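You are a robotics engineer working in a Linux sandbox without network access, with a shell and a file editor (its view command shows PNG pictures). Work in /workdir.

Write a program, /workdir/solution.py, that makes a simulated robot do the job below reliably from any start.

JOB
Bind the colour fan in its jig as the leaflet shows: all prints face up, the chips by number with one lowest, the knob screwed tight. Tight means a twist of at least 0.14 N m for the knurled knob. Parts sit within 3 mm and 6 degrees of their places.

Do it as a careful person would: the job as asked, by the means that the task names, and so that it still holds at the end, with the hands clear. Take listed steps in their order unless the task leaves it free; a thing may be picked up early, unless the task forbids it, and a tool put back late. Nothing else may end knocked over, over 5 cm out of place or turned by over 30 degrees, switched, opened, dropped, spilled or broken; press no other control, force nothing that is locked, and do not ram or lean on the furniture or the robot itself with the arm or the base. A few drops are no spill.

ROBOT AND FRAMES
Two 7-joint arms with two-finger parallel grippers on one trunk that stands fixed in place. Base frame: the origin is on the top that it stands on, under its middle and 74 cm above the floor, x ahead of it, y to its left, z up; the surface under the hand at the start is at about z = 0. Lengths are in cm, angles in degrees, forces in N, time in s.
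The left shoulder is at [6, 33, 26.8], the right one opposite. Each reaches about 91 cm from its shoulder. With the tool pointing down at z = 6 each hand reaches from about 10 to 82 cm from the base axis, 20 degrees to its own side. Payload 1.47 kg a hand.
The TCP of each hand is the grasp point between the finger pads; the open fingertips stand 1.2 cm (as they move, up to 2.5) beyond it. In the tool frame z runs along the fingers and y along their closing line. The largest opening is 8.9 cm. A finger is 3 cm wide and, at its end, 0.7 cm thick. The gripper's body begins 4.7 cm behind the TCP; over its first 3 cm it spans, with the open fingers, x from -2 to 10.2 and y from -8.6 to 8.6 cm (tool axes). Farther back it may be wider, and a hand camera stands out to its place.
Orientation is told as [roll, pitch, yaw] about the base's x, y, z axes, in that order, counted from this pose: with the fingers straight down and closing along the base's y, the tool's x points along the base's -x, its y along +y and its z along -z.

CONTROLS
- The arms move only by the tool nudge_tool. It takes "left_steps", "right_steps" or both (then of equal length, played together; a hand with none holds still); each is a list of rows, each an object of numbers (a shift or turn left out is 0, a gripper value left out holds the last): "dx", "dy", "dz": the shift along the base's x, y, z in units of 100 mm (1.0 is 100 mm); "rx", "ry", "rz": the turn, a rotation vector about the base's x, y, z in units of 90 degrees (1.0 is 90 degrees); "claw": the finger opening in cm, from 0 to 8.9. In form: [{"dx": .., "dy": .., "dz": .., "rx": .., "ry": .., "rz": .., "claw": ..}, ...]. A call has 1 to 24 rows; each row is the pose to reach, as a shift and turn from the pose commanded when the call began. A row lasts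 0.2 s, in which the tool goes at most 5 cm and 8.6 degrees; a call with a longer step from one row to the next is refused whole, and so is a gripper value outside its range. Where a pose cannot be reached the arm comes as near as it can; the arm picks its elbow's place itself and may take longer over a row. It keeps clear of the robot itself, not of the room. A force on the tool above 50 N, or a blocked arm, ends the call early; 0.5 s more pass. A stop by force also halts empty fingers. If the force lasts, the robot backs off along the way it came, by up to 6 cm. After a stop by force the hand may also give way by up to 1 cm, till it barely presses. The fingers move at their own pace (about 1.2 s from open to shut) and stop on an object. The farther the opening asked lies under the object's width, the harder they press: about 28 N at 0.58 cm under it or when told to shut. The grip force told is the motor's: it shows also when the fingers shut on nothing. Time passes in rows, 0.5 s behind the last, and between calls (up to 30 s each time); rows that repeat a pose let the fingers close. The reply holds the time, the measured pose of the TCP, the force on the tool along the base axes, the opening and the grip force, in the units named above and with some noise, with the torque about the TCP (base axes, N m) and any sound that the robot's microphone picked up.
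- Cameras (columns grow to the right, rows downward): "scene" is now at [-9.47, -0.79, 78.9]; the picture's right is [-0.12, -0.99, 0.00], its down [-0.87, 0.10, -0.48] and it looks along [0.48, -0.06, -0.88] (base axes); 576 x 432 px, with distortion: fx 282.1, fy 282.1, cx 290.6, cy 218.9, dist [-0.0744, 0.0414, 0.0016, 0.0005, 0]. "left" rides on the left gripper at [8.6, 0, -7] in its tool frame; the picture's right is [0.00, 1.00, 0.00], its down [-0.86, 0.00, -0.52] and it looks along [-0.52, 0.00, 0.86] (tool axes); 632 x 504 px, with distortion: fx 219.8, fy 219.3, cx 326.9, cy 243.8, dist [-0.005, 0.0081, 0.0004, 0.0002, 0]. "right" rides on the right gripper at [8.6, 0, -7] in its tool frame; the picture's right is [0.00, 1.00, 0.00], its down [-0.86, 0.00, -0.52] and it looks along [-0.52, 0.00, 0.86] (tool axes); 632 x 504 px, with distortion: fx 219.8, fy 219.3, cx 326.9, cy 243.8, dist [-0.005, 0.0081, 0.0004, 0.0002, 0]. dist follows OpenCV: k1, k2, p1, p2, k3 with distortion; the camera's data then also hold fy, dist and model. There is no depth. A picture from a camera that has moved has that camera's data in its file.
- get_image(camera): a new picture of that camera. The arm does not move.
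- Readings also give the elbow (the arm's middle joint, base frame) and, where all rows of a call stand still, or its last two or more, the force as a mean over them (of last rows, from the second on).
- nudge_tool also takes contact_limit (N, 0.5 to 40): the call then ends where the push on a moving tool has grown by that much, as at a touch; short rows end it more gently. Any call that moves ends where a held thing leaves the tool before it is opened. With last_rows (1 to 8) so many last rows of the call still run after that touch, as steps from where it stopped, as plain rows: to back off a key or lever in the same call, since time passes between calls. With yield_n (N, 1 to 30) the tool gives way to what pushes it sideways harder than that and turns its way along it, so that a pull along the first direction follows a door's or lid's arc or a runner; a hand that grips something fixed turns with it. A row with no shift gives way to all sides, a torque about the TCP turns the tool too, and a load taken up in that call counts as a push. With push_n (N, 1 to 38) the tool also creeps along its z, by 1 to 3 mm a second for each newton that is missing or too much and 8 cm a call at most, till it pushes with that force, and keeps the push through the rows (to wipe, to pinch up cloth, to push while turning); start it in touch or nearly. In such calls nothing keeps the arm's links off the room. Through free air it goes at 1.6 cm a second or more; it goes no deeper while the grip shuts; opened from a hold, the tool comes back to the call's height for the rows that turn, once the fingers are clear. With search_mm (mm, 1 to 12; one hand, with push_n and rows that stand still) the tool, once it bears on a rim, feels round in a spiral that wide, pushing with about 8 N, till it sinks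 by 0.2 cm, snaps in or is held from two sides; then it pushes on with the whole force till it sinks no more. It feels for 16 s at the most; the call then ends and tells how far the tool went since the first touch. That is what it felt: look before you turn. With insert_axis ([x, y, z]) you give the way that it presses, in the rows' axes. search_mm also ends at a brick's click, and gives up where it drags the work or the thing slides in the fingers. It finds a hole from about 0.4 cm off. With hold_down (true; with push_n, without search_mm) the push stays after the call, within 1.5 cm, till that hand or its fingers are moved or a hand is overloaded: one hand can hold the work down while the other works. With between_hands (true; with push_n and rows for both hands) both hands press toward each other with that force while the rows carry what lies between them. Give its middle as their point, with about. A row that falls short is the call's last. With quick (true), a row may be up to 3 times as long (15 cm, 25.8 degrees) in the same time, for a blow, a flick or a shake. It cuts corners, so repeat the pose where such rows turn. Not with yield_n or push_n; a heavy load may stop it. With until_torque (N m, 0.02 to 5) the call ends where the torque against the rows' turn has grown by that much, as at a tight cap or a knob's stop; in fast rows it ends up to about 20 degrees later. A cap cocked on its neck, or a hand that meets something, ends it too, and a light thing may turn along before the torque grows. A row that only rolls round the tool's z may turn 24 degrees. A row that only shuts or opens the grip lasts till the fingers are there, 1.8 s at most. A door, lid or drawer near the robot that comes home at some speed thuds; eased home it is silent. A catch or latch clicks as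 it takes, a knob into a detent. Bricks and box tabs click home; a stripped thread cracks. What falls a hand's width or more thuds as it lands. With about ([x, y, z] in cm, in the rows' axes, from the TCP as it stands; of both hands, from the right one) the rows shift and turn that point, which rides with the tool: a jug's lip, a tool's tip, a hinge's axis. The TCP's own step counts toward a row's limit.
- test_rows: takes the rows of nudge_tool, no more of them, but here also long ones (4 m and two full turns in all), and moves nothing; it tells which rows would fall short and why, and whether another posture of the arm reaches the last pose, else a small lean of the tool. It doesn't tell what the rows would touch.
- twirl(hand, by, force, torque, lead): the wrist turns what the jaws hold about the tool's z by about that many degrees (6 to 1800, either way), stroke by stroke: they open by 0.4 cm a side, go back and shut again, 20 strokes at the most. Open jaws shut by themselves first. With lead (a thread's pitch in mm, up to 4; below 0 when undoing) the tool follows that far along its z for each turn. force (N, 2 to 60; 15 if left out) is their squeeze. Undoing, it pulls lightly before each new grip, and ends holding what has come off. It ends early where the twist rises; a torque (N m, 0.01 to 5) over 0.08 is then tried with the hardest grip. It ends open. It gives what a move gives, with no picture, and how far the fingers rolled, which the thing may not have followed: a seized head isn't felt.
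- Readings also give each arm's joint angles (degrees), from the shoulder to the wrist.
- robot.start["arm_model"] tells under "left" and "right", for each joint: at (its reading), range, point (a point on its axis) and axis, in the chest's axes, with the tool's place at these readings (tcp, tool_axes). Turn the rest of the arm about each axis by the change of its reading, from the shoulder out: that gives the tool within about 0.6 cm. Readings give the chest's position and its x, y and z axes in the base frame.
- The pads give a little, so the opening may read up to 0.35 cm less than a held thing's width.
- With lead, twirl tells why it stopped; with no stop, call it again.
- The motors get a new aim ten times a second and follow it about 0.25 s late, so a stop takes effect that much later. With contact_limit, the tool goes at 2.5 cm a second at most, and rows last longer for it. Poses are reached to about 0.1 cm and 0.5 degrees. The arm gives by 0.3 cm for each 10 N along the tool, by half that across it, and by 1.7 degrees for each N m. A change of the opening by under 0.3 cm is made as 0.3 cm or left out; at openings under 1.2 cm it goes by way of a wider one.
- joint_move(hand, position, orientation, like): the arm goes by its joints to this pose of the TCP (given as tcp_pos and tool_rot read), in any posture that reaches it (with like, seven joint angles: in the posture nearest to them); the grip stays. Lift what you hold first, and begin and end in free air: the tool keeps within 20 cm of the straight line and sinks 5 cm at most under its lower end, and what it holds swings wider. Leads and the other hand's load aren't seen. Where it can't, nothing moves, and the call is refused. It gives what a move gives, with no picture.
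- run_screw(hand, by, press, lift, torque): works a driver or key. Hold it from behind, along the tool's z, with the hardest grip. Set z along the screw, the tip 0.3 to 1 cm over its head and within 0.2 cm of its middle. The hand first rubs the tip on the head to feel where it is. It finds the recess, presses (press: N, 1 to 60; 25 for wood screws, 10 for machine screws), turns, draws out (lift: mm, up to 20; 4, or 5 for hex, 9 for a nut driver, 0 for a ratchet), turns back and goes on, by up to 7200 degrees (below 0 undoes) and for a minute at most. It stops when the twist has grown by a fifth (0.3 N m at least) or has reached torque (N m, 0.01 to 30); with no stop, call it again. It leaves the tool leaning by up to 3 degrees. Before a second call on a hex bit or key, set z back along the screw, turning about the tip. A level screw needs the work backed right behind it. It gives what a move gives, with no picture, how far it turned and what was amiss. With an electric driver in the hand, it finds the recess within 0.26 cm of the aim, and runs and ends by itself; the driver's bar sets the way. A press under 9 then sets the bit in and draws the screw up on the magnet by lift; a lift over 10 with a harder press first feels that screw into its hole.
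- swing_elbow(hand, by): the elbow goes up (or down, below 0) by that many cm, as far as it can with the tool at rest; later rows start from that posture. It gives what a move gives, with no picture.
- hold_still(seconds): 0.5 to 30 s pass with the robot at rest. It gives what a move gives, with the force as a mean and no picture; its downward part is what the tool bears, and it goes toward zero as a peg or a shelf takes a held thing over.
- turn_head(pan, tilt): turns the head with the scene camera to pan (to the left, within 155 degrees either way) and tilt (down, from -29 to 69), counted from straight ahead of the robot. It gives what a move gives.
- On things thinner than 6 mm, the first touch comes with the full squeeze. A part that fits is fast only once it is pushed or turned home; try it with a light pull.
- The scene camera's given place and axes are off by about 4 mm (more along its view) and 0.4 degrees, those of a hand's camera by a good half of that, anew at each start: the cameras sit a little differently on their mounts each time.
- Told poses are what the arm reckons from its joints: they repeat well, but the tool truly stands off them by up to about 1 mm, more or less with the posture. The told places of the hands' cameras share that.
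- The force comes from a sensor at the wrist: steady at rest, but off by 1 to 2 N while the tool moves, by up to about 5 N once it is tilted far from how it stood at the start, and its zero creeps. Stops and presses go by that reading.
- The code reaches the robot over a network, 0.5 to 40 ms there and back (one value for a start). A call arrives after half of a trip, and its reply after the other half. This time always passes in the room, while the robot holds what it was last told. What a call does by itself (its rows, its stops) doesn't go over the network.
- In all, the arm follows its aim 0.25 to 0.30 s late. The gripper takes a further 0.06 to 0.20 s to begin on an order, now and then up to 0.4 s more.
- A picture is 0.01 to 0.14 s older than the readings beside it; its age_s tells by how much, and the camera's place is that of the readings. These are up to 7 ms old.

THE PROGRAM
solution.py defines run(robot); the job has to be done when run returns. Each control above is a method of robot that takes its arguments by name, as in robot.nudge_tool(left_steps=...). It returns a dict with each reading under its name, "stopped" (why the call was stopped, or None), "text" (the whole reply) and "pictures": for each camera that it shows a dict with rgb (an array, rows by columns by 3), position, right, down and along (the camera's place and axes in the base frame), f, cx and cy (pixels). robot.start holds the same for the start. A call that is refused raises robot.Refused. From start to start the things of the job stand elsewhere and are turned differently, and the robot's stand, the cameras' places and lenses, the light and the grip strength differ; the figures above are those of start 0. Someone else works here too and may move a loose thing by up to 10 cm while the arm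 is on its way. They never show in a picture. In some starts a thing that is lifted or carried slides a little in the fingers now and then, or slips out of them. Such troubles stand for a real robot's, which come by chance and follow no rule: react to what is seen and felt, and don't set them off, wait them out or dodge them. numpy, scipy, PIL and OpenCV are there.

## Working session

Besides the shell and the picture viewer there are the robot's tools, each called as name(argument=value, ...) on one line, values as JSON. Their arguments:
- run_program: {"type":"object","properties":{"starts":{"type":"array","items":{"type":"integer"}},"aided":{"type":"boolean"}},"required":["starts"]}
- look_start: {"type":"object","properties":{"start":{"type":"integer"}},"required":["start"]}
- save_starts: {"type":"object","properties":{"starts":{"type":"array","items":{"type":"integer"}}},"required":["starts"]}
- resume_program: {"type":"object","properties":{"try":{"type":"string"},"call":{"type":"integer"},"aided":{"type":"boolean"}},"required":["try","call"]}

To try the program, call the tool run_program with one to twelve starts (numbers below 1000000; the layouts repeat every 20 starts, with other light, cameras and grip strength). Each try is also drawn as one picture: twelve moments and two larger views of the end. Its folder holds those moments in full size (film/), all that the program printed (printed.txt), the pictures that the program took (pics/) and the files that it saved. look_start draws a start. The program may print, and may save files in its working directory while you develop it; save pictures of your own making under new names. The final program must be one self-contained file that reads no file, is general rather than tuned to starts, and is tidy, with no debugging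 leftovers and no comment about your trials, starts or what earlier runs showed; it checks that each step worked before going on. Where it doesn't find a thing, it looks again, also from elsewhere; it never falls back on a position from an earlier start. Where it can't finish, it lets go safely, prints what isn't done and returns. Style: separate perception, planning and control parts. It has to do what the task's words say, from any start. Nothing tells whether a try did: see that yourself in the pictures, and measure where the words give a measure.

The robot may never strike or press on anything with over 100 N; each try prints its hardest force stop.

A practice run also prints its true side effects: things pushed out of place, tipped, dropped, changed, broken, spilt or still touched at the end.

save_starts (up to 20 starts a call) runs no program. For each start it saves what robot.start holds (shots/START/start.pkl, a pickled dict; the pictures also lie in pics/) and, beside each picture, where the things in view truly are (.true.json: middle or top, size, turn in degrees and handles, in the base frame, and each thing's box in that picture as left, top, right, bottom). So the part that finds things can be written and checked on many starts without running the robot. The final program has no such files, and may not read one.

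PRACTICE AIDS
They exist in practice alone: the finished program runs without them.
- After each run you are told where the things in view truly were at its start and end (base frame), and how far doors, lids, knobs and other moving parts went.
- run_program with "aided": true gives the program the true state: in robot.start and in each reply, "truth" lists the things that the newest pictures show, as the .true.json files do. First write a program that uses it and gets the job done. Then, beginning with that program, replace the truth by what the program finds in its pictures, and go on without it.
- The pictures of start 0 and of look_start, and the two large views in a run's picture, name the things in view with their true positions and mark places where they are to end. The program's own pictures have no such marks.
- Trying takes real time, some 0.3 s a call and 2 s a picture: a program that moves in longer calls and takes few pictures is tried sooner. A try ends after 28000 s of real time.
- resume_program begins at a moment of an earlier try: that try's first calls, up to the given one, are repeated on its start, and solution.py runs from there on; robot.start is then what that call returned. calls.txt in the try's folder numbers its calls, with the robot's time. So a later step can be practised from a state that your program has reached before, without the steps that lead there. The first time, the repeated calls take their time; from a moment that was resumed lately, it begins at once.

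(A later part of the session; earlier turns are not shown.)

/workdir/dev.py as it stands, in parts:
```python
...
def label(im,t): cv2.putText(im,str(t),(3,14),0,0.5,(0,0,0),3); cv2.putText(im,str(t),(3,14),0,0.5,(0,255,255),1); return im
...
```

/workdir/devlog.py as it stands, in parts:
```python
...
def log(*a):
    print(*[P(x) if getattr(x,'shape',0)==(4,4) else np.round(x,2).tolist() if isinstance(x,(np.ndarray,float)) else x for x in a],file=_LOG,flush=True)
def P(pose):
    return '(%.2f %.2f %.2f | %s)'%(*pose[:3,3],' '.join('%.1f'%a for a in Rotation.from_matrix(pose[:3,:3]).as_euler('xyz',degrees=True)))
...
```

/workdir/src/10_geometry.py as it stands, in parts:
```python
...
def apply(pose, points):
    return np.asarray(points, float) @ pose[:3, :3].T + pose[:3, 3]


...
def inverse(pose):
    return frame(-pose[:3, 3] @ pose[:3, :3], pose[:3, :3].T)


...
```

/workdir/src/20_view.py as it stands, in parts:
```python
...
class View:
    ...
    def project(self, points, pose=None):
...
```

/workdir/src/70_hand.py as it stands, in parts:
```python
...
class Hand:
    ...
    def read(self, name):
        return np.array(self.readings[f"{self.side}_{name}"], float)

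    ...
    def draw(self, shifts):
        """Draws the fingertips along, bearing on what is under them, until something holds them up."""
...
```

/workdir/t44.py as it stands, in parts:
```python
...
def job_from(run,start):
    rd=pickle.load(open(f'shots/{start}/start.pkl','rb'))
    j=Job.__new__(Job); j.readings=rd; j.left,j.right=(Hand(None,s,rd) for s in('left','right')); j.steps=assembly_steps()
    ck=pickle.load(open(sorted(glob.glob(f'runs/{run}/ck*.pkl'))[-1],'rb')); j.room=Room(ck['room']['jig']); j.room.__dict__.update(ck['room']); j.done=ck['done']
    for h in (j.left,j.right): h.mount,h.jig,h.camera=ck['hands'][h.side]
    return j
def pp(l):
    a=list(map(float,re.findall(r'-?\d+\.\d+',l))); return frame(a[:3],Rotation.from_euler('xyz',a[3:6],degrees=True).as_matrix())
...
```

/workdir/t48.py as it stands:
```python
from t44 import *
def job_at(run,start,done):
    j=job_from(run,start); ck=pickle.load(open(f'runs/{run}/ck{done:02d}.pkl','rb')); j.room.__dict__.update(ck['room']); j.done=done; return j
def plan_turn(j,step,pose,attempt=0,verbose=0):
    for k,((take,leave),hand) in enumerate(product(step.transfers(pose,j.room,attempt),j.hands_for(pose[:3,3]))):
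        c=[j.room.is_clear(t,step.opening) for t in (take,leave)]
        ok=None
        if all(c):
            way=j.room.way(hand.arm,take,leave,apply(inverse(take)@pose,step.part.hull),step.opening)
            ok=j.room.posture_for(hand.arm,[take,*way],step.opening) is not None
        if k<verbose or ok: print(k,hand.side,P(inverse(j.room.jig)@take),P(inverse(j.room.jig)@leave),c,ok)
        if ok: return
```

View /tmp/a.png

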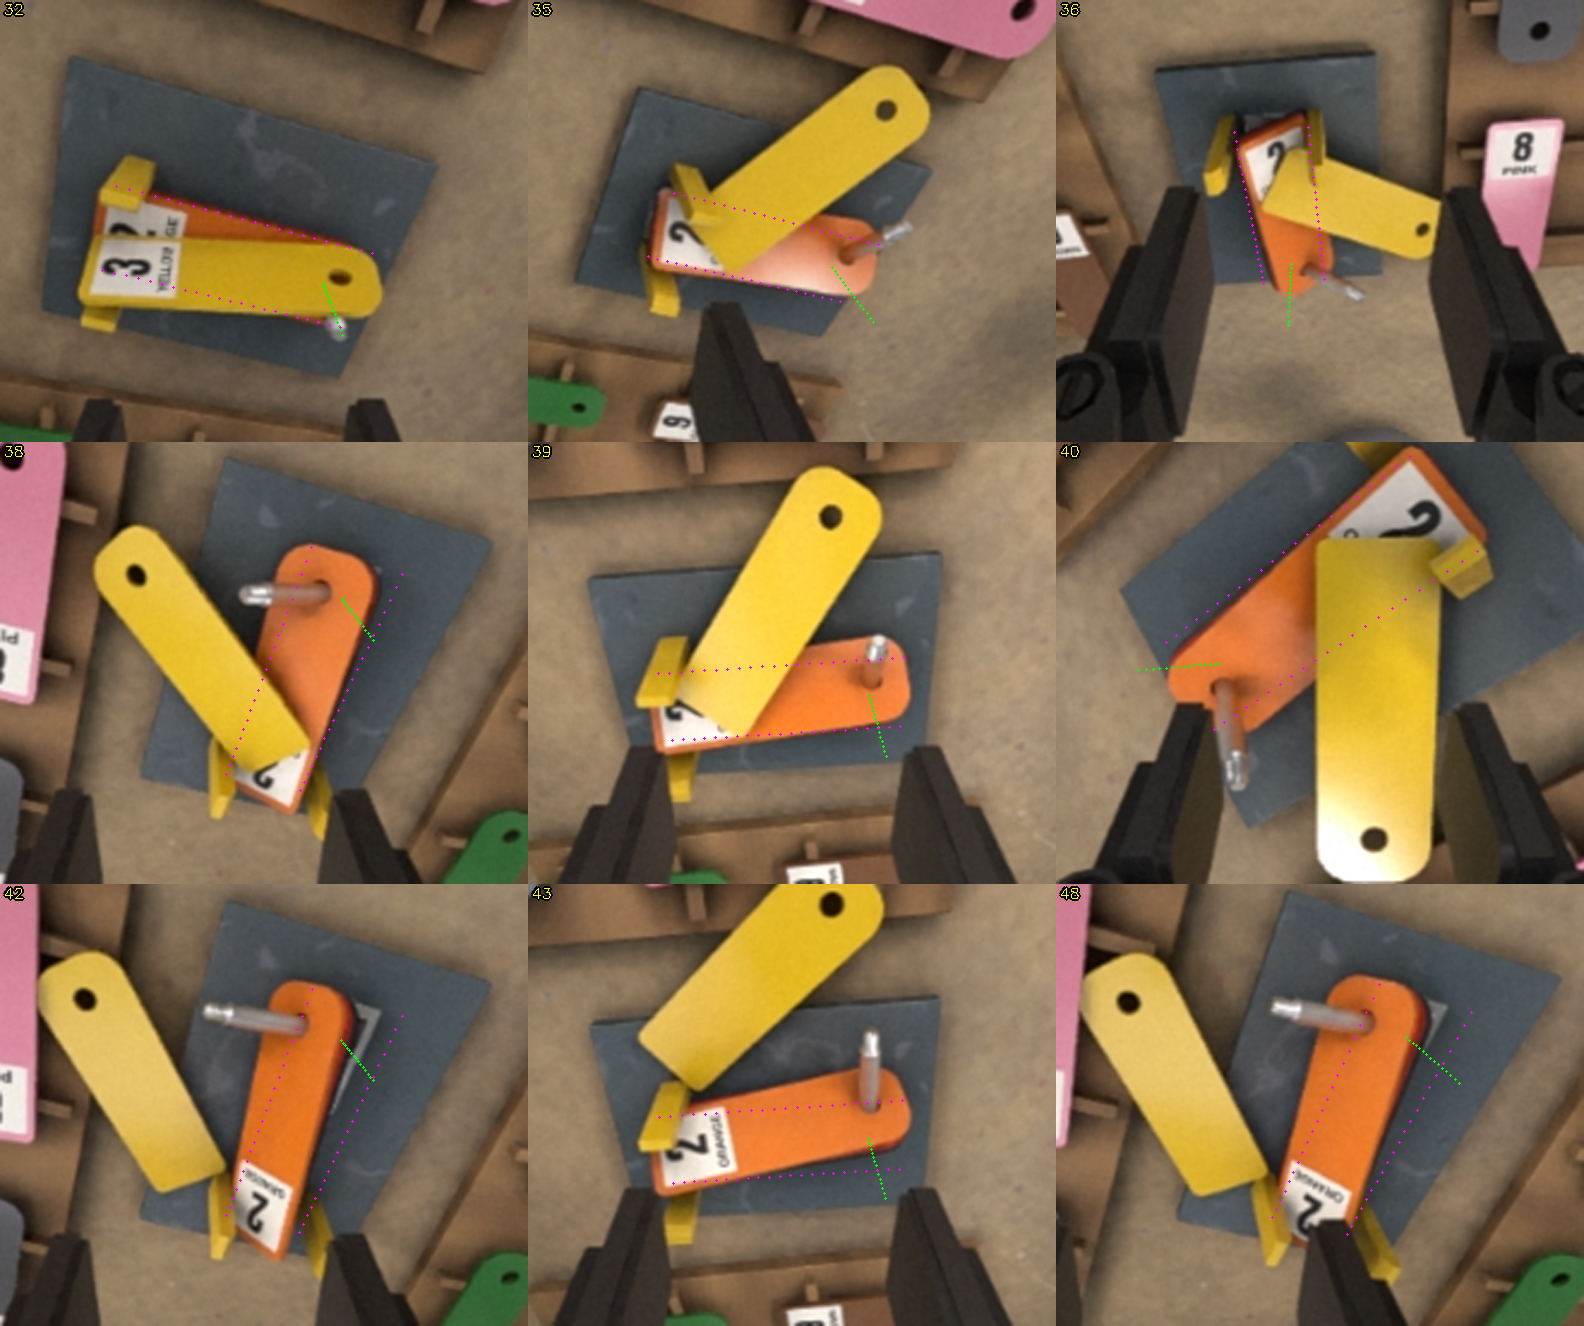

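```bash
cd /workdir; sed -n 256,480p runs/034_start43/log.txt | grep -v "joint \|look" | cut -c1-200 | sed 's/ q .* STOP/ STOP/; s/ q [-0-9 ]*$//' | head -120
```

```text
inspect chip 3 (31.00 -3.11 1.55 | -175.1 4.2 40.1) -> (31.29 -3.27 1.59 | -171.9 3.5 41.8) 0.96
  #203 l nudge  t 357.4 29.49 -5.18 8.41 | -8.2 16.4 -140.7 F 0.0 -0.3 0.1 Tz 0.0 gap 5.11 0.1
fetch left (31.29 -3.27 1.59 | -171.9 3.5 41.8) take (29.46 -5.31 3.92 | -171.6 -16.3 38.9) leave (30.64 1.27 5.64 | 180.0 -20.0 90.6)
confirm chip 3 (31.29 -3.27 1.59 | -171.9 3.5 41.8) -> (31.19 -3.21 1.61 | -171.8 3.3 42.7) 0.97
  #205 l nudge  t 358.5 29.36 -5.36 5.6 | -8.3 16.5 -140.2 F 0.0 -0.2 0.3 Tz 0.0 gap 5.11 0.2
  #206 l nudge {'contact_limit': 3} t 359.9 29.44 -5.39 5.25 | -8.2 16.4 -140.1 F -0.1 0.1 1.5 Tz 0.01 gap 5.11 0.1 STOP stopped in row 5 (left hand): TOUCH 
  #207 l nudge {'push_n': 4.0} t 361.2 29.42 -5.35 5.17 | -8.0 16.4 -140.0 F 0.0 -0.6 3.8 Tz 0.01 gap 5.11 0.7
bear -0.07 [0.02, 0.02, 0.01] [-0.03, -0.03, 0.01]
MISHAP chip 3 the fingers did not get hold of it
  #208 l nudge  t 362.6 29.42 -5.25 13.86 | -8.2 16.4 -140.1 F -0.1 -0.2 -0.1 Tz -0.01 gap 5.11 0.1
inspect chip 3 (31.29 -3.27 1.59 | -171.9 3.5 41.8) -> (31.28 -3.30 1.60 | -171.6 3.1 41.7) 0.88
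  #218 l nudge  t 388.5 29.46 -5.29 8.34 | -8.7 16.8 -141.2 F -0.3 -0.3 0.1 Tz -0.02 gap 5.11 0.0
fetch left (31.28 -3.30 1.60 | -171.6 3.1 41.7) take (29.45 -5.36 3.91 | -171.3 -16.6 38.8) leave (30.64 1.27 5.64 | 180.0 -20.0 90.6)
confirm chip 3 (31.28 -3.30 1.60 | -171.6 3.1 41.7) -> (31.20 -3.21 1.62 | -171.6 3.0 42.6) 1.0
  #220 l nudge  t 389.6 29.5 -5.32 5.66 | -8.6 16.7 -140.1 F -0.1 -0.3 0.0 Tz -0.01 gap 5.11 0.1
  #221 l nudge {'contact_limit': 3} t 390.9 29.41 -5.26 5.27 | -8.6 16.6 -140.1 F -0.2 -0.4 1.1 Tz 0.0 gap 5.11 0.3 STOP stopped in row 4 (left hand): TOUCH 
  #222 l nudge {'push_n': 4.0} t 392.2 29.43 -5.28 5.2 | -8.3 16.6 -140.0 F -0.1 -0.5 3.7 Tz 0.0 gap 5.11 0.2
bear -0.07 [0.05, -0.01, 0.0] [0.0, -0.06, 0.0]
MISHAP chip 3 the fingers did not get hold of it
  #223 l nudge  t 393.6 29.46 -5.21 13.9 | -8.7 16.6 -140.6 F -0.4 -0.1 0.1 Tz -0.02 gap 5.11 0.1
inspect chip 3 (31.28 -3.30 1.60 | -171.6 3.1 41.7) -> (31.29 -3.27 1.59 | -171.9 3.2 41.8) 0.94
  #231 r nudge  t 412.9 31.32 -3.32 14.56 | 0.0 -0.2 85.8 F -0.7 -0.2 -0.3 Tz 0.02 gap 0.0 23.0
  #233 r nudge  t 419.4 31.06 -3.1 5.56 | -0.2 0.1 -48.3 F -1.2 -0.3 -0.4 Tz 0.01 gap 0.0 23.1
drag right (31.09 -3.05 3.77 | 180.0 0.0 131.8) [[0.0, -0.0], [11.59, 0.11]]
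  #234 r nudge {'contact_limit': 3} t 421.4 31.18 -3.01 4.24 | -0.1 0.1 -48.3 F -0.7 -0.1 0.7 Tz 0.01 gap 0.0 22.9 STOP stopped in row 8 (right hand): TOUCH 
  #235 r nudge {'push_n': 4.0} t 422.8 31.2 -2.99 4.2 | -0.1 0.1 -48.3 F -1.4 -1.0 4.2 Tz 0.0 gap 0.0 23.4
bear 0.06 [0.0, -0.09, 0.01] [-0.05, -0.05, 0.0]
  #236 r nudge {'push_n': 4.0, 'contact_limit': 16.0} t 427.3 36.98 -2.91 3.72 | -0.2 0.1 -48.3 F -1.0 -0.6 1.2 Tz 0.02 gap 0.0 22.5
  #237 r nudge {'push_n': 4.0, 'contact_limit': 16.0} t 431.8 42.73 -2.94 2.43 | -0.1 0.1 -48.3 F -3.4 -0.6 5.5 Tz -0.03 gap 0.0 23.3
  #238 r nudge  t 432.7 42.7 -2.89 5.25 | -0.1 0.1 -48.3 F -0.8 -0.4 -0.4 Tz 0.01 gap 0.0 23.2
  #239 r nudge  t 434.5 42.71 -2.9 5.28 | -0.1 0.1 -48.3 F -0.6 -0.3 -0.5 Tz 0.01 gap 5.08 0.1
  #240 r nudge  t 435.8 42.74 -2.9 14.01 | -0.1 0.1 -48.2 F -0.6 -0.4 -0.4 Tz 0.01 gap 5.08 0.0
inspect chip 3 (40.60 -3.19 1.59 | -171.9 3.2 41.8) -> (31.46 -3.38 1.49 | -173.9 3.9 43.7) 0.87
inspect chip 3 (31.46 -3.38 1.49 | -173.9 3.9 43.7) -> (31.55 -3.48 1.53 | -173.3 3.0 43.3) 0.88
  #254 r nudge  t 469.3 29.19 -6.12 8.4 | -7.0 -3.1 -137.0 F -0.5 -0.2 -0.4 Tz 0.01 gap 5.08 0.1
fetch right (31.55 -3.48 1.53 | -173.3 3.0 43.3) take (29.19 -6.05 3.85 | -173.3 3.0 43.3) leave (30.56 8.72 5.28 | 180.0 0.0 -89.4)
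confirm chip 3 (31.55 -3.48 1.53 | -173.3 3.0 43.3) -> (31.51 -3.51 1.54 | -173.3 3.0 43.3) 0.85
  #256 r nudge  t 470.5 29.08 -6.03 5.44 | -6.5 -3.2 -136.6 F -0.4 -0.3 -0.1 Tz 0.0 gap 5.08 0.1
  #257 r nudge {'contact_limit': 3} t 472.0 29.19 -6.02 4.87 | -6.5 -3.1 -136.6 F -0.5 -0.4 0.4 Tz 0.0 gap 5.08 0.2 STOP stopped in row 5 (right hand): TOUCH 
  #258 r nudge {'push_n': 4.0} t 473.4 29.17 -6.0 4.85 | -6.8 -2.7 -136.6 F -0.2 -0.1 3.5 Tz 0.01 gap 5.08 0.4
bear -0.07 [0.0, -0.1, 0.0] [-0.07, -0.13, 0.01]
MISHAP chip 3 the fingers did not get hold of it
  #259 r nudge  t 474.7 29.1 -6.13 13.75 | -6.9 -2.9 -136.6 F -0.6 0.1 -0.7 Tz 0.0 gap 5.08 0.1
inspect chip 3 (31.55 -3.48 1.53 | -173.3 3.0 43.3) -> (31.53 -3.50 1.51 | -173.7 3.2 43.3) 0.79
  #266 r nudge  t 491.0 31.55 -3.51 14.53 | -0.2 -0.2 85.4 F -0.3 -0.2 -0.3 Tz 0.0 gap 0.0 21.7
  #268 r nudge  t 497.5 31.24 -3.31 5.47 | 0.0 -0.1 -46.7 F -0.4 -0.1 -0.2 Tz 0.0 gap 0.0 20.9
drag right (31.33 -3.28 3.74 | 180.0 0.0 133.3) [[-6.0, -0.06]]
  #269 r nudge {'contact_limit': 3} t 499.4 31.37 -3.26 4.19 | 0.0 -0.1 -46.7 F -0.4 0.0 -0.3 Tz 0.01 gap 0.0 21.5 STOP stopped in row 7 (right hand): TOUCH 
  #270 r nudge {'push_n': 4.0} t 500.7 31.37 -3.24 3.84 | 0.0 -0.2 -46.8 F -1.5 -1.3 4.3 Tz -0.01 gap 0.0 21.7
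bear -0.0 [-0.01, -0.07, 0.01] [-0.05, -0.11, -0.01]
  #271 r nudge {'push_n': 4.0, 'contact_limit': 16.0} t 505.3 25.28 -3.33 2.99 | 0.0 -0.1 -46.7 F -0.3 0.0 -0.4 Tz 0.0 gap 0.0 22.1
  #272 r nudge  t 506.2 25.34 -3.32 6.05 | -0.1 0.2 -46.7 F -0.3 0.0 -0.4 Tz 0.0 gap 0.0 21.9
  #273 r nudge  t 507.9 25.34 -3.32 6.04 | -0.1 0.2 -46.7 F -0.3 0.2 -0.2 Tz 0.0 gap 5.08 0.0
  #274 r nudge  t 509.2 25.34 -3.27 14.05 | -0.1 0.2 -46.7 F -0.2 -0.2 -0.4 Tz 0.0 gap 5.08 0.1
inspect chip 3 (26.70 -3.54 1.51 | -173.7 3.2 43.3) -> (31.13 -2.94 1.16 | -179.7 1.0 53.5) 0.95
inspect chip 3 (31.13 -2.95 1.20 | 180.0 0.0 53.5) -> (31.09 -2.92 1.14 | 179.5 1.0 53.4) 0.9
  #288 r nudge  t 556.7 28.9 -5.85 7.91 | 0.0 -0.1 -126.9 F -0.4 -0.2 -0.3 Tz 0.01 gap 5.08 0.0
fetch right (31.09 -2.94 1.20 | 180.0 0.0 53.2) take (28.93 -5.82 3.35 | 180.0 0.0 53.2) leave (30.56 8.72 5.28 | 180.0 0.0 -89.4)
confirm chip 3 (31.09 -2.94 1.20 | 180.0 0.0 53.2) -> (31.05 -2.97 1.20 | 180.0 0.0 53.4) 0.82
  #290 r nudge  t 557.8 28.92 -5.82 5.29 | 0.0 -0.1 -126.4 F -0.6 -0.2 -0.5 Tz 0.01 gap 5.08 0.1
  #291 r nudge {'contact_limit': 3} t 559.6 28.94 -5.85 4.53 | 0.1 -0.1 -126.4 F -0.7 -0.1 0.4 Tz 0.0 gap 5.08 0.4 STOP stopped in row 6 (right hand): TOUCH 
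  #292 r nudge {'push_n': 4.0} t 560.9 29.01 -5.77 4.49 | 0.3 0.0 -126.5 F -0.6 -0.6 4.3 Tz -0.02 gap 5.11 1.0
bear -0.1 [-0.01, -0.11, 0.0] [-0.11, -0.16, -0.02]
MISHAP chip 3 the fingers did not get hold of it
  #293 r nudge  t 562.2 28.89 -5.9 13.84 | 0.0 -0.1 -126.4 F -0.5 -0.1 -0.5 Tz 0.0 gap 5.08 0.0
inspect chip 3 (31.09 -2.94 1.20 | 180.0 0.0 53.2) -> (31.11 -2.91 1.14 | 179.6 1.0 53.4) 0.91
  #300 r nudge  t 578.7 31.11 -2.94 14.2 | -0.1 -0.1 85.4 F -0.6 -0.1 -0.5 Tz 0.01 gap 0.0 22.6
  #302 r nudge  t 585.4 31.11 -2.92 4.64 | -0.1 0.1 -36.5 F -0.4 -0.1 -0.5 Tz 0.01 gap 0.0 22.7
drag right (31.11 -2.92 3.94 | 180.0 0.0 143.2) [[-2.41, 1.78]]
  #303 r nudge {'contact_limit': 3} t 587.0 31.09 -2.91 3.86 | -0.1 0.0 -36.5 F -0.7 -0.2 0.3 Tz 0.01 gap 0.0 23.0 STOP stopped in row 5 (right hand): TOUCH 
  #304 r nudge {'push_n': 4.0} t 588.3 31.11 -2.89 3.82 | -0.1 -0.1 -36.6 F -1.9 -1.8 4.9 Tz 0.0 gap 0.0 21.7
bear 0.04 [-0.04, -0.1, 0.01] [-0.08, -0.09, 0.0]
  #305 r nudge {'push_n': 4.0, 'contact_limit': 16.0} t 591.0 28.89 -1.1 3.8 | 0.1 -0.1 -36.5 F 1.4 -0.6 3.1 Tz 0.02 gap 0.0 21.7
  #306 r nudge  t 592.0 28.7 -1.16 6.52 | 0.0 0.0 -36.5 F -0.9 -0.1 -0.4 Tz 0.01 gap 0.0 22.8
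  #307 r nudge  t 593.7 28.69 -1.14 6.59 | -0.1 0.1 -36.9 F -0.5 0.0 -0.5 Tz 0.0 gap 5.08 0.0
  #308 r nudge  t 595.0 28.71 -1.1 13.98 | 0.0 0.1 -36.9 F -0.5 0.1 -0.5 Tz 0.01 gap 5.08 0.0
inspect chip 3 (29.33 -1.46 1.20 | 180.0 0.0 53.2) -> (31.06 -2.90 1.15 | 179.5 1.0 54.0) 0.92
  #316 r nudge  t 621.3 28.91 -5.85 7.82 | 0.0 0.0 -126.2 F -0.5 -0.1 -0.1 Tz 0.0 gap 5.08 0.1
fetch right (31.05 -2.92 1.20 | 180.0 0.0 53.9) take (28.93 -5.83 3.35 | 180.0 0.0 53.9) leave (30.56 8.72 5.28 | 180.0 0.0 -89.4)
confirm chip 3 (31.05 -2.92 1.20 | 180.0 0.0 53.9) -> (30.96 -2.94 1.20 | 180.0 0.0 54.0) 0.82
  #318 r nudge  t 622.4 28.8 -5.79 5.34 | 0.0 -0.1 -125.7 F -0.5 0.0 -0.3 Tz 0.01 gap 5.08 0.1
  #319 r nudge {'contact_limit': 3} t 624.1 28.86 -5.9 4.52 | 0.0 -0.1 -125.7 F -0.5 -0.3 0.3 Tz 0.01 gap 5.11 0.4 STOP stopped in row 6 (right hand): TOUCH 
  #320 r nudge {'push_n': 4.0} t 625.4 28.9 -5.84 4.51 | 0.2 0.0 -125.8 F -0.6 -0.2 2.7 Tz 0.0 gap 5.11 0.6
bear -0.09 [0.01, -0.07, 0.01] [-0.06, -0.13, 0.0]
MISHAP chip 3 the fingers did not get hold of it
  #321 r nudge  t 626.8 28.86 -5.86 13.86 | 0.0 0.0 -125.8 F -0.6 -0.2 -0.6 Tz 0.01 gap 5.08 0.0
inspect chip 3 (31.05 -2.92 1.20 | 180.0 0.0 53.9) -> (31.05 -2.88 1.17 | 179.8 1.0 54.0) 0.89
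  #328 r nudge  t 643.2 31.08 -2.92 14.19 | -0.1 -0.1 85.6 F -0.2 0.0 -0.5 Tz 0.0 gap 0.0 22.2
  #330 r nudge  t 649.9 31.02 -2.91 4.68 | -0.1 -0.1 -36.3 F -0.5 0.1 -0.6 Tz 0.0 gap 0.0 22.4
drag right (31.04 -2.90 3.94 | 180.0 0.0 143.8) [[0.01, -0.97]]
  #331 r nudge {'contact_limit': 3} t 651.5 31.04 -2.9 3.84 | -0.1 -0.1 -35.8 F -0.6 -0.3 0.2 Tz 0.0 gap 0.0 22.5 STOP stopped in row 5 (right hand): TOUCH 
  #332 r nudge {'push_n': 4.0} t 652.8 31.05 -2.9 3.81 | -0.1 -0.2 -35.9 F -2.0 -1.7 4.9 Tz -0.01 gap 0.0 22.1
bear 0.07 [0.0, -0.13, 0.0] [-0.09, -0.14, -0.01]
  #333 r nudge {'push_n': 4.0, 'contact_limit': 16.0} t 654.4 31.14 -3.62 3.83 | 0.3 -0.1 -35.7 F -0.6 1.3 4.4 Tz 0.02 gap 0.0 21.5
  #334 r nudge  t 655.3 31.1 -3.92 6.58 | -0.2 0.2 -35.9 F -0.3 -0.1 -0.5 Tz 0.0 gap 0.0 23.1
  #335 r nudge  t 657.0 31.1 -3.8 6.56 | -0.2 0.2 -35.9 F -0.3 -0.1 -0.5 Tz 0.0 gap 5.08 0.0
  #336 r nudge  t 658.4 31.07 -3.9 14.1 | -0.2 0.2 -35.9 F -0.4 -0.3 -0.2 Tz -0.01 gap 5.08 0.2
inspect chip 3 (31.12 -3.48 1.20 | 180.0 0.0 53.8) -> (31.11 -3.80 1.17 | 178.9 1.1 54.1) 0.77
  #344 r nudge  t 680.0 33.19 -0.91 7.94 | -0.1 0.2 -126.1 F -0.4 -0.3 -0.6 Tz 0.0 gap 5.08 0.0
fetch right (31.09 -3.83 1.20 | 180.0 0.0 54.0) take (33.21 -0.92 3.35 | 180.0 0.0 54.0) leave (30.56 8.72 5.28 | 180.0 0.0 90.6)
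confirm chip 3 (31.09 -3.83 1.20 | 180.0 0.0 54.0) -> (30.95 -3.88 1.20 | 180.0 0.0 54.1) 0.79
  #346 r nudge  t 681.0 33.06 -0.91 5.29 | -0.1 0.2 -126.1 F -0.6 0.1 -0.1 Tz 0.01 gap 5.08 0.0
  #347 r nudge {'contact_limit': 3} t 682.7 33.12 -1.01 4.6 | 0.1 -0.1 -125.8 F -0.7 -0.9 -0.3 Tz 0.01 gap 5.08 0.0 STOP stopped in row 6 (right hand): TOUCH 
  #348 r nudge {'push_n': 4.0} t 684.0 33.11 -1.03 4.32 | 0.0 -0.1 -125.8 F -0.9 -2.1 1.8 Tz 0.03 gap 5.08 0.1
bear 0.03 [0.05, -0.1, 0.01] [0.08, -0.09, 0.03]
MISHAP chip 3 the fingers did not get hold of it
  #349 r nudge  t 685.4 33.07 -0.95 13.85 | 0.2 -0.1 -125.8 F -0.4 0.0 -0.5 Tz 0.0 gap 5.08 0.1
inspect chip 3 (31.09 -3.83 1.20 | 180.0 0.0 54.0) -> (31.12 -3.79 1.16 | 179.1 1.3 54.1) 0.66
  #356 r nudge  t 709.3 31.06 -3.82 14.22 | -0.2 -0.1 85.6 F -0.5 -0.5 -0.4 Tz 0.0 gap 0.0 22.6
  #358 r nudge  t 716.0 31.11 -3.84 4.67 | -0.1 0.0 -35.7 F -0.4 -0.2 -0.4 Tz 0.0 gap 0.0 22.6
drag right (31.09 -3.84 3.94 | 180.0 0.0 144.0) [[0.0, -0.0], [11.8, 0.12]]
  #359 r nudge {'contact_limit': 3} t 717.6 31.09 -3.85 3.88 | -0.1 -0.1 -36.2 F -0.5 -0.2 0.5 Tz 0.01 gap 0.0 22.7 STOP stopped in row 5 (right hand): TOUCH 
  #360 r nudge {'push_n': 4.0} t 718.9 31.16 -3.77 3.85 | 0.2 -0.1 -36.2 F -0.2 0.4 3.5 Tz 0.01 gap 0.0 22.2
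bear 0.0 [0.0, -0.08, 0.01] [-0.01, -0.09, 0.01]
  #361 r nudge {'push_n': 4.0, 'contact_limit': 16.0} t 723.4 36.9 -3.72 3.63 | -0.1 -0.1 -36.2 F -5.0 -0.9 7.7 Tz -0.05 gap 0.0 23.2
  #362 r nudge {'push_n': 4.0, 'contact_limit': 16.0} t 725.2 38.64 -3.8 3.63 | -0.1 -0.1 -36.3 F -0.1 -0.8 0.6 Tz 0.0 gap 0.0 22.7 STOP stopped in row 7 (right hand): TOUCH 
  #363 r nudge  t 726.2 38.53 -3.72 6.63 | 0.0 0.0 -36.2 F -0.3 -0.3 -0.6 Tz 0.0 gap 0.0 22.9
  #364 r nudge  t 727.9 38.54 -3.71 6.62 | 0.0 0.0 -36.2 F -0.3 -0.3 -0.5 Tz 0.0 gap 5.08 0.0
  #365 r nudge  t 729.2 38.54 -3.75 14.04 | 0.0 0.0 -36.2 F -0.5 -0.4 -0.8 Tz 0.0 gap 5.08 0.1
inspect chip 3 (37.13 -3.81 1.20 | 180.0 0.0 54.0) -> (31.81 -3.53 1.19 | 178.0 1.2 50.1) 0.8
```

```bash
cd /workdir; python3 - <<'E'
from t48 import *
j=job_from('034_start43',3)
jig=j.right.jig
ims=[]
for n in (51,52,53,54,66,67,70,71,74):
    v=rv('034_start43',n)
    c=v.project(apply(jig,[(0,-6,1.5)]))[0]
    ims.append(label(draw(v,[],sc=2.0,crop=(132,110),at=c),n))
cv2.imwrite('/tmp/a.png',np.vstack([np.hstack([cv2.resize(i,(528,442)) for i in ims[k:k+3]]) for k in (0,3,6)]))
E
```

```text
(no output)
```

View /tmp/a.png

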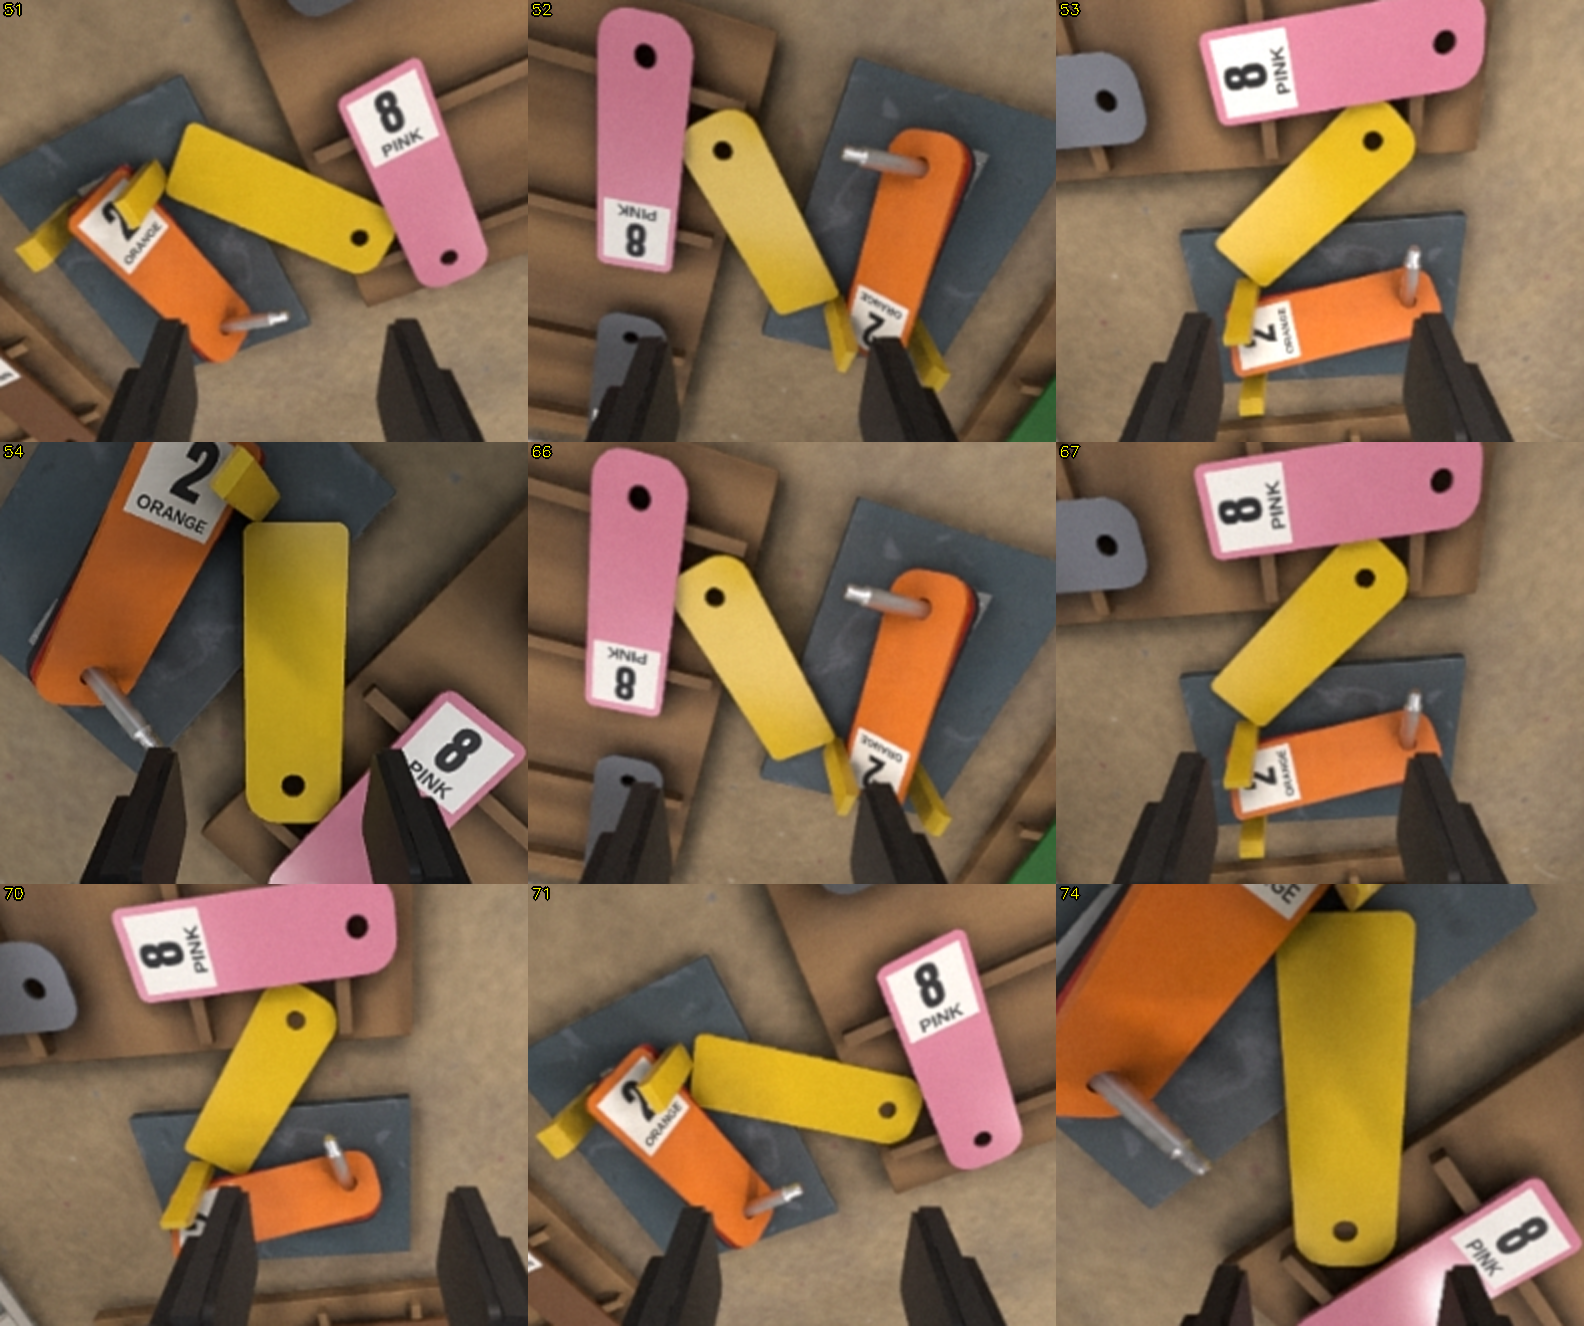

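```bash
cd /workdir; python3 - <<'E'
from t48 import *
for f in sorted(glob.glob('runs/0[23]*/log.txt')):
    L=open(f).read().split('\n')
    jig=None; last=None
    for i,l in enumerate(L):
        if l.startswith('CALIB'): jig=pp(l[l.rindex('('):])
        if l.startswith('  #'): last=l.split()[0]
        if l.startswith('inspect') and ('chip' in l or 'cover' in l) and jig is not None:
            p=pp(l[l.rindex('('):]); q=float(l.split()[-1])
            if abs(p[2,1])>0.6 and q>0.6: print(f[5:-8],last,l[8:l.index('(')],P(inverse(jig)@p),q)
E
grep -h "gap 0.[5-9]" runs/034_start43/log.txt | head -3; sed -n 103,260p src/30_parts.py
```

```text
027_start16 #510 chip 4  (3.29 7.60 1.66 | 85.3 0.6 -9.1) 0.83
031_start4 #670 chip 4  (-0.36 -1.52 3.43 | 67.7 -8.2 5.2) 0.68
034_start43 #140 chip 3  (-0.09 -0.39 4.61 | 70.5 0.1 11.3) 0.86
  #66 r nudge  t 76.3 40.99 -28.31 6.22 | -0.2 0.1 179.7 F 0.0 -0.2 -0.1 Tz 0.0 gap 0.8 28.1 q 10 -4 -2 153 0 30 8   
  #67 r nudge  t 80.4 26.69 4.1 7.65 | -0.3 0.2 179.7 F -0.4 -0.1 -0.5 Tz -0.01 gap 0.8 28.0 q 30 7 30 138 -6 36 66   
  #69 r nudge  t 81.5 26.82 3.99 7.35 | -0.5 -0.8 176.6 F -0.3 -0.1 -0.6 Tz 0.0 gap 0.8 27.7 q 30 8 30 138 -5 36 67   
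class Part:
    """A part that is found by its outline and told by its colour.

    A kind of part gives `bare`, points that show its own colour, and `beside`, groups of points just
    off its sides. `falls` lists how a dropped one may lie: its roll, and the scatter of its shifts and turns.
    `base` is the height of its pose over its underside. From a quality of `likely` on, a fit is worth
    following up; from `sure` on it is acted on; from `clear` on, one picture shows that the part is seated.
    """

    sure, likely, clear = 0.65, 0.45, 0.55

    def strangeness(self, tones):
        """How far tones are from the part's own, with or without gleam, light and shade allowed for."""
        own = np.array(self.colour, float)
        gaps = tones[..., None, :] - tone([own, own - min(35, 0.3 * np.ptp(own))])
        light = gaps.mean(-1)
        hue = np.linalg.norm(gaps - light[..., None], axis=-1)
        return (hue + 0.4 * np.maximum(np.abs(light + 0.15) - 0.45, 0)).min(-1)

    def contrast(self, view, places, turns):
        """For many poses: how well a patch of the part's shape and colour stands out there."""
        pixels = view.project(places[:, None] + np.vstack([self.bare, *self.beside]) @ turns.transpose(0, 2, 1))
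        tones, count = view.sample(pixels, view.tones), len(self.bare)
        own = tones[:, :count].mean(1)
        alike = np.where(view.shows(pixels), 1 / (1 + np.sum((tones - own[:, None]) ** 2, -1) / 0.05), 0.6)
        sides = 1.05 - alike[:, count:].reshape(len(own), len(self.beside), -1).mean(-1)
        return alike[:, :count].mean(1) * sides.prod(1) ** 0.6 / (1 + (self.strangeness(own) / 0.25) ** 2)

    def contrast_at(self, view, pose):
        return self.contrast(view, pose[None, :3, 3], pose[None, :3, :3])[0]

    def sightings(self, views, pose, roll, scatter):
        """Rough poses around an expected one at which the part stands out in all pictures."""
        def poses(values):
            angles = values[:, 3:] + (roll, 0, heading(pose))
            return np.r_[pose[:2, 3], 2.2] + values[:, :3], Rotation.from_euler("xyz", angles, degrees=True).as_matrix()
        best = evolve(lambda values: sum(self.contrast(view, *poses(values)) for view in views), scatter, 6)
        return list(map(frame, *poses(np.array(best))))

    def survey(self, views, pose):
        """The pose by pictures from several sides, however the part lies near where it was expected."""
        fits = [self.settle(views, pose)]
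        if fits[0][1] < 0.72:
            found = [guess for rest in self.rests for guess, quality in self.find(views[-1], rest)
                     if quality > self.likely]
            for roll, scatter in self.falls:
                found += self.sightings(views, pose, roll, scatter)
            fits += [self.settle(views, guess) for guess in found]
        return best_of(fits)

    def bedded(self, views, pose, rests):
        """A nearly level pose made level, on the surface close beneath it."""
        if tilt(pose) > 10 or np.ptp(apply(pose, self.hull[self.hull[:, 2] < 0.01 - self.base])[:, 2]) > 0.45:
            return pose
        height = snapped(pose[2, 3] - self.base, rests, self.snap_within) + self.base
        return self.refit(views, level(*pose[:2, 3], height, heading(pose)))[0]


class Strip(Part):
    """A chip or a cover. Pose: in the middle of the printed face, x away from the hole."""

    CELL = 0.15
    rests = RAIL_TOP, RACK_TOP, TABLE_TOP
    sure, likely, clear = 0.6, 0.4, 0.7
    look_height, snap_within = 13.0, 0.16
    falls = [(0, (3.5, 3.5, 2.0, 40, 14, 45))]
    body = (Outline.line((-4.1, -1.8), (5.1, -1.8), 0, 0.24, 16) + Outline.line((5.1, 1.8), (-4.1, 1.8), 0, 0.24, 16)
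            + Outline.line((5.5, -1.4), (5.5, 1.4), 0, 0.24, 8) + Outline.line((-5.5, 0.6), (-5.5, -0.6), 0, 0.24, 3)
            + Outline.arc(-4.1, 0.4, 0, 1.4, 0.24, 6, 90, 180) + Outline.arc(-4.1, -0.4, 0, 1.4, 0.24, 6, 180, 270)
            + Outline.arc(5.1, -1.4, 0, 0.4, 0.24, 2, 270, 360) + Outline.arc(5.1, 1.4, 0, 0.4, 0.24, 2, 0, 90)
            + Outline.arc(STRIP_HOLE_X, 0, 0, HOLE_WIDTH / 2, 0.24, 12, 360, 0))
    inside = np.vstack([box((-4.2, -3, -1.5, 0, 1.5), (-1.3, 1.3), (0,)), box((-5, -2, 0.8), (0,), (0,))])
    beside = [*(box((-3.8, -2, -0.2, 1.6), (y,), (0,)) for y in (-2.35, 2.35)), box((-6.1, 6.1), (-0.6, 0.6), (0,))]

    def __init__(self, name, thickness, colour, layers=(), outline=body, ink=None, ink_corner=None):
        """`ink` is the print in cells, from `ink_corner` toward -x (rows) and -y (columns)."""
        def face(x, y):
            return patch(-4.1, 5.5, -1.8, 1.8)(x, y) | (np.hypot(x + 4.1, np.maximum(abs(y) - 0.4, 0)) < 1.4)
        self.name, self.base, self.ink, self.ink_corner = name, thickness, ink, ink_corner
        self.colour = np.array(colour, float)
        self.outline = outline.grown(EDGE_BLOOM)
        self.hull = box((-5.5, 5.5), (-1.8, 1.8), (-thickness, 0))
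        self.bare = np.array([point for point in self.inside if not any(shape(*point[:2]) for shape, _ in layers)])
        self.pattern = Pattern(12.4, 5.0, 0.3, WOOD,
                               [(face, colour), (disc(HOLE_WIDTH, STRIP_HOLE_X), (60, 48, 36)), *layers])
        self.back = self if ink is None else Strip(name, thickness, colour)
        self.rivals = []

    @classmethod
    def in_order(cls):
        """Back cover, chips 1 to 12 and title cover."""
        rows = [row.split() for row in NUMBERS.split("\n") if row]
        label, stripe = (2.1, 5.1, -1.5, 1.5), (-2.65, 4.95, 0.55, 1.45)
        chips = []
        for k, colour in enumerate(CHIP_COLOURS):
            cells = [[".+#".index(cell) / 2 for cell in row[k % 6]] for row in rows[k // 6 * 12:k // 6 * 12 + 12]]
            half = 0.45 if k < 9 else 0.75
            layers = [(patch(*label), PAPER), (patch(3.15, 4.9, -half, half), (105, 105, 105))]
            outline = cls.body if min(colour) > 200 else cls.body + Outline.rectangle(*label, 0, 0, (8, 8))
            chips.append(cls(f"chip {k + 1}", CHIP_THICKNESS, colour, layers, outline,
                             np.pad(cells, ((1, 0), (2, 2))), (5.025, 1.125)))
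        for chip in chips:
            chip.rivals = chips
        title = cls("title cover", COVER_THICKNESS, CREAM, [(patch(*stripe), STRIPE_GREEN)],
                    cls.body + Outline.rectangle(*stripe, 0, 0, (10, 3)),
                    np.pad(np.ones((50, 6)), ((3, 2), (1, 4))), (5.3, 1.53))
        return [cls("back cover", COVER_THICKNESS, INK), *chips, title]

    def overturned(self, pose):
        """The pose of the other face."""
        return pose @ frame((0, 0, -self.base), spin(x=180))

    def likeness(self, view, pose, play=0):
        """How well the face agrees with this strip's print, from 0 to 1."""
        if self.ink is None:
            return self.plainness(view, pose)
        xs, ys = (first - self.CELL * np.arange(-play, count + play)
                  for first, count in zip(self.ink_corner, self.ink.shape))
        face, seen = view.flatten(pose, xs, ys)
        if seen.mean() < 0.7:
            return 0.0
        corner, along, across = view.project(apply(pose, [(4, 0, 0), (4 + self.CELL, 0, 0), (4, self.CELL, 0)]))
        blur = [0.8 / max(np.linalg.norm(step - corner), 0.2) for step in (across, along)]
        ink = cv2.GaussianBlur(self.ink, (0, 0), sigmaX=blur[0], sigmaY=blur[1], borderType=cv2.BORDER_REPLICATE)
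        windows = [np.s_[i:i + ink.shape[0], j:j + ink.shape[1]] for i, j in np.ndindex(2 * play + 1, 2 * play + 1)]
        lightness = face[..., 0] if self.rivals else 2 * face[..., 0] - 1.7 * face[..., 1]
        return max(0.0, *(correlation(ink[seen[w]], -lightness[w][seen[w]]) for w in windows))

    def plainness(self, view, pose):
        """Near one for a face of the strip's colour without print."""
        face, seen = view.flatten(pose, np.arange(-3.0, 5.1, 0.15), np.arange(-1.3, 1.31, 0.15))
        if seen.mean() < 0.6:
            return 0.0
        tones = tone(face * WOOD[1] / view.brightness)
        printed = (tones - cv2.GaussianBlur(tones, (0, 0), 4))[seen].std()
        return ramp(printed, 0.13, 0.07) * ramp(np.percentile(self.strangeness(tones[seen]), 20), 0.4, 0.18)

    def colour_gap(self, view, pose):
        """How far a chip's colour, taken against its white label, is from this chip's; gleam and shade allowed for."""
        body = view.colours(apply(pose, self.bare))
        label = view.colours(apply(pose, box((3.4, 4.0, 4.6), (-1.2, 1.2), (0,))))
        if len(body) < 4 or len(label) < 2:
            return 0.0
        dullest = np.median(body[np.argsort(body.min(-1))[:4]], 0) / (np.median(label, 0) + 1)
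        own = self.colour / PAPER
        return min(np.linalg.norm(own + gleam * (1 - own) - dullest / light) + 0.2 * gleam + 0.08 * abs(np.log(light))
                   for gleam, light in product((0, 0.15, 0.3, 0.45), np.geomspace(0.4, 1.8, 14)))

    def fit(self, views, pose, spread, tries=1):
        """The quality is low if the last picture does not show the strip's print."""
        def judge(fitted):
            return ramp(self.likeness(views[-1], fitted), 0.2, 0.85)
        return fit_pose(views, self.outline, pose, spread, tries=tries, judge=judge)

    def identify(self, views, pose, spread, tries=1):
        """A fit that tries a plain face both ways round, and tells a chip from the others."""
        turns = (0, 180) if self.ink is None else (0,)
        pose, quality = best_of(self.fit(views, pose @ level(0, 0, 0, turn), spread, tries) for turn in turns)
```

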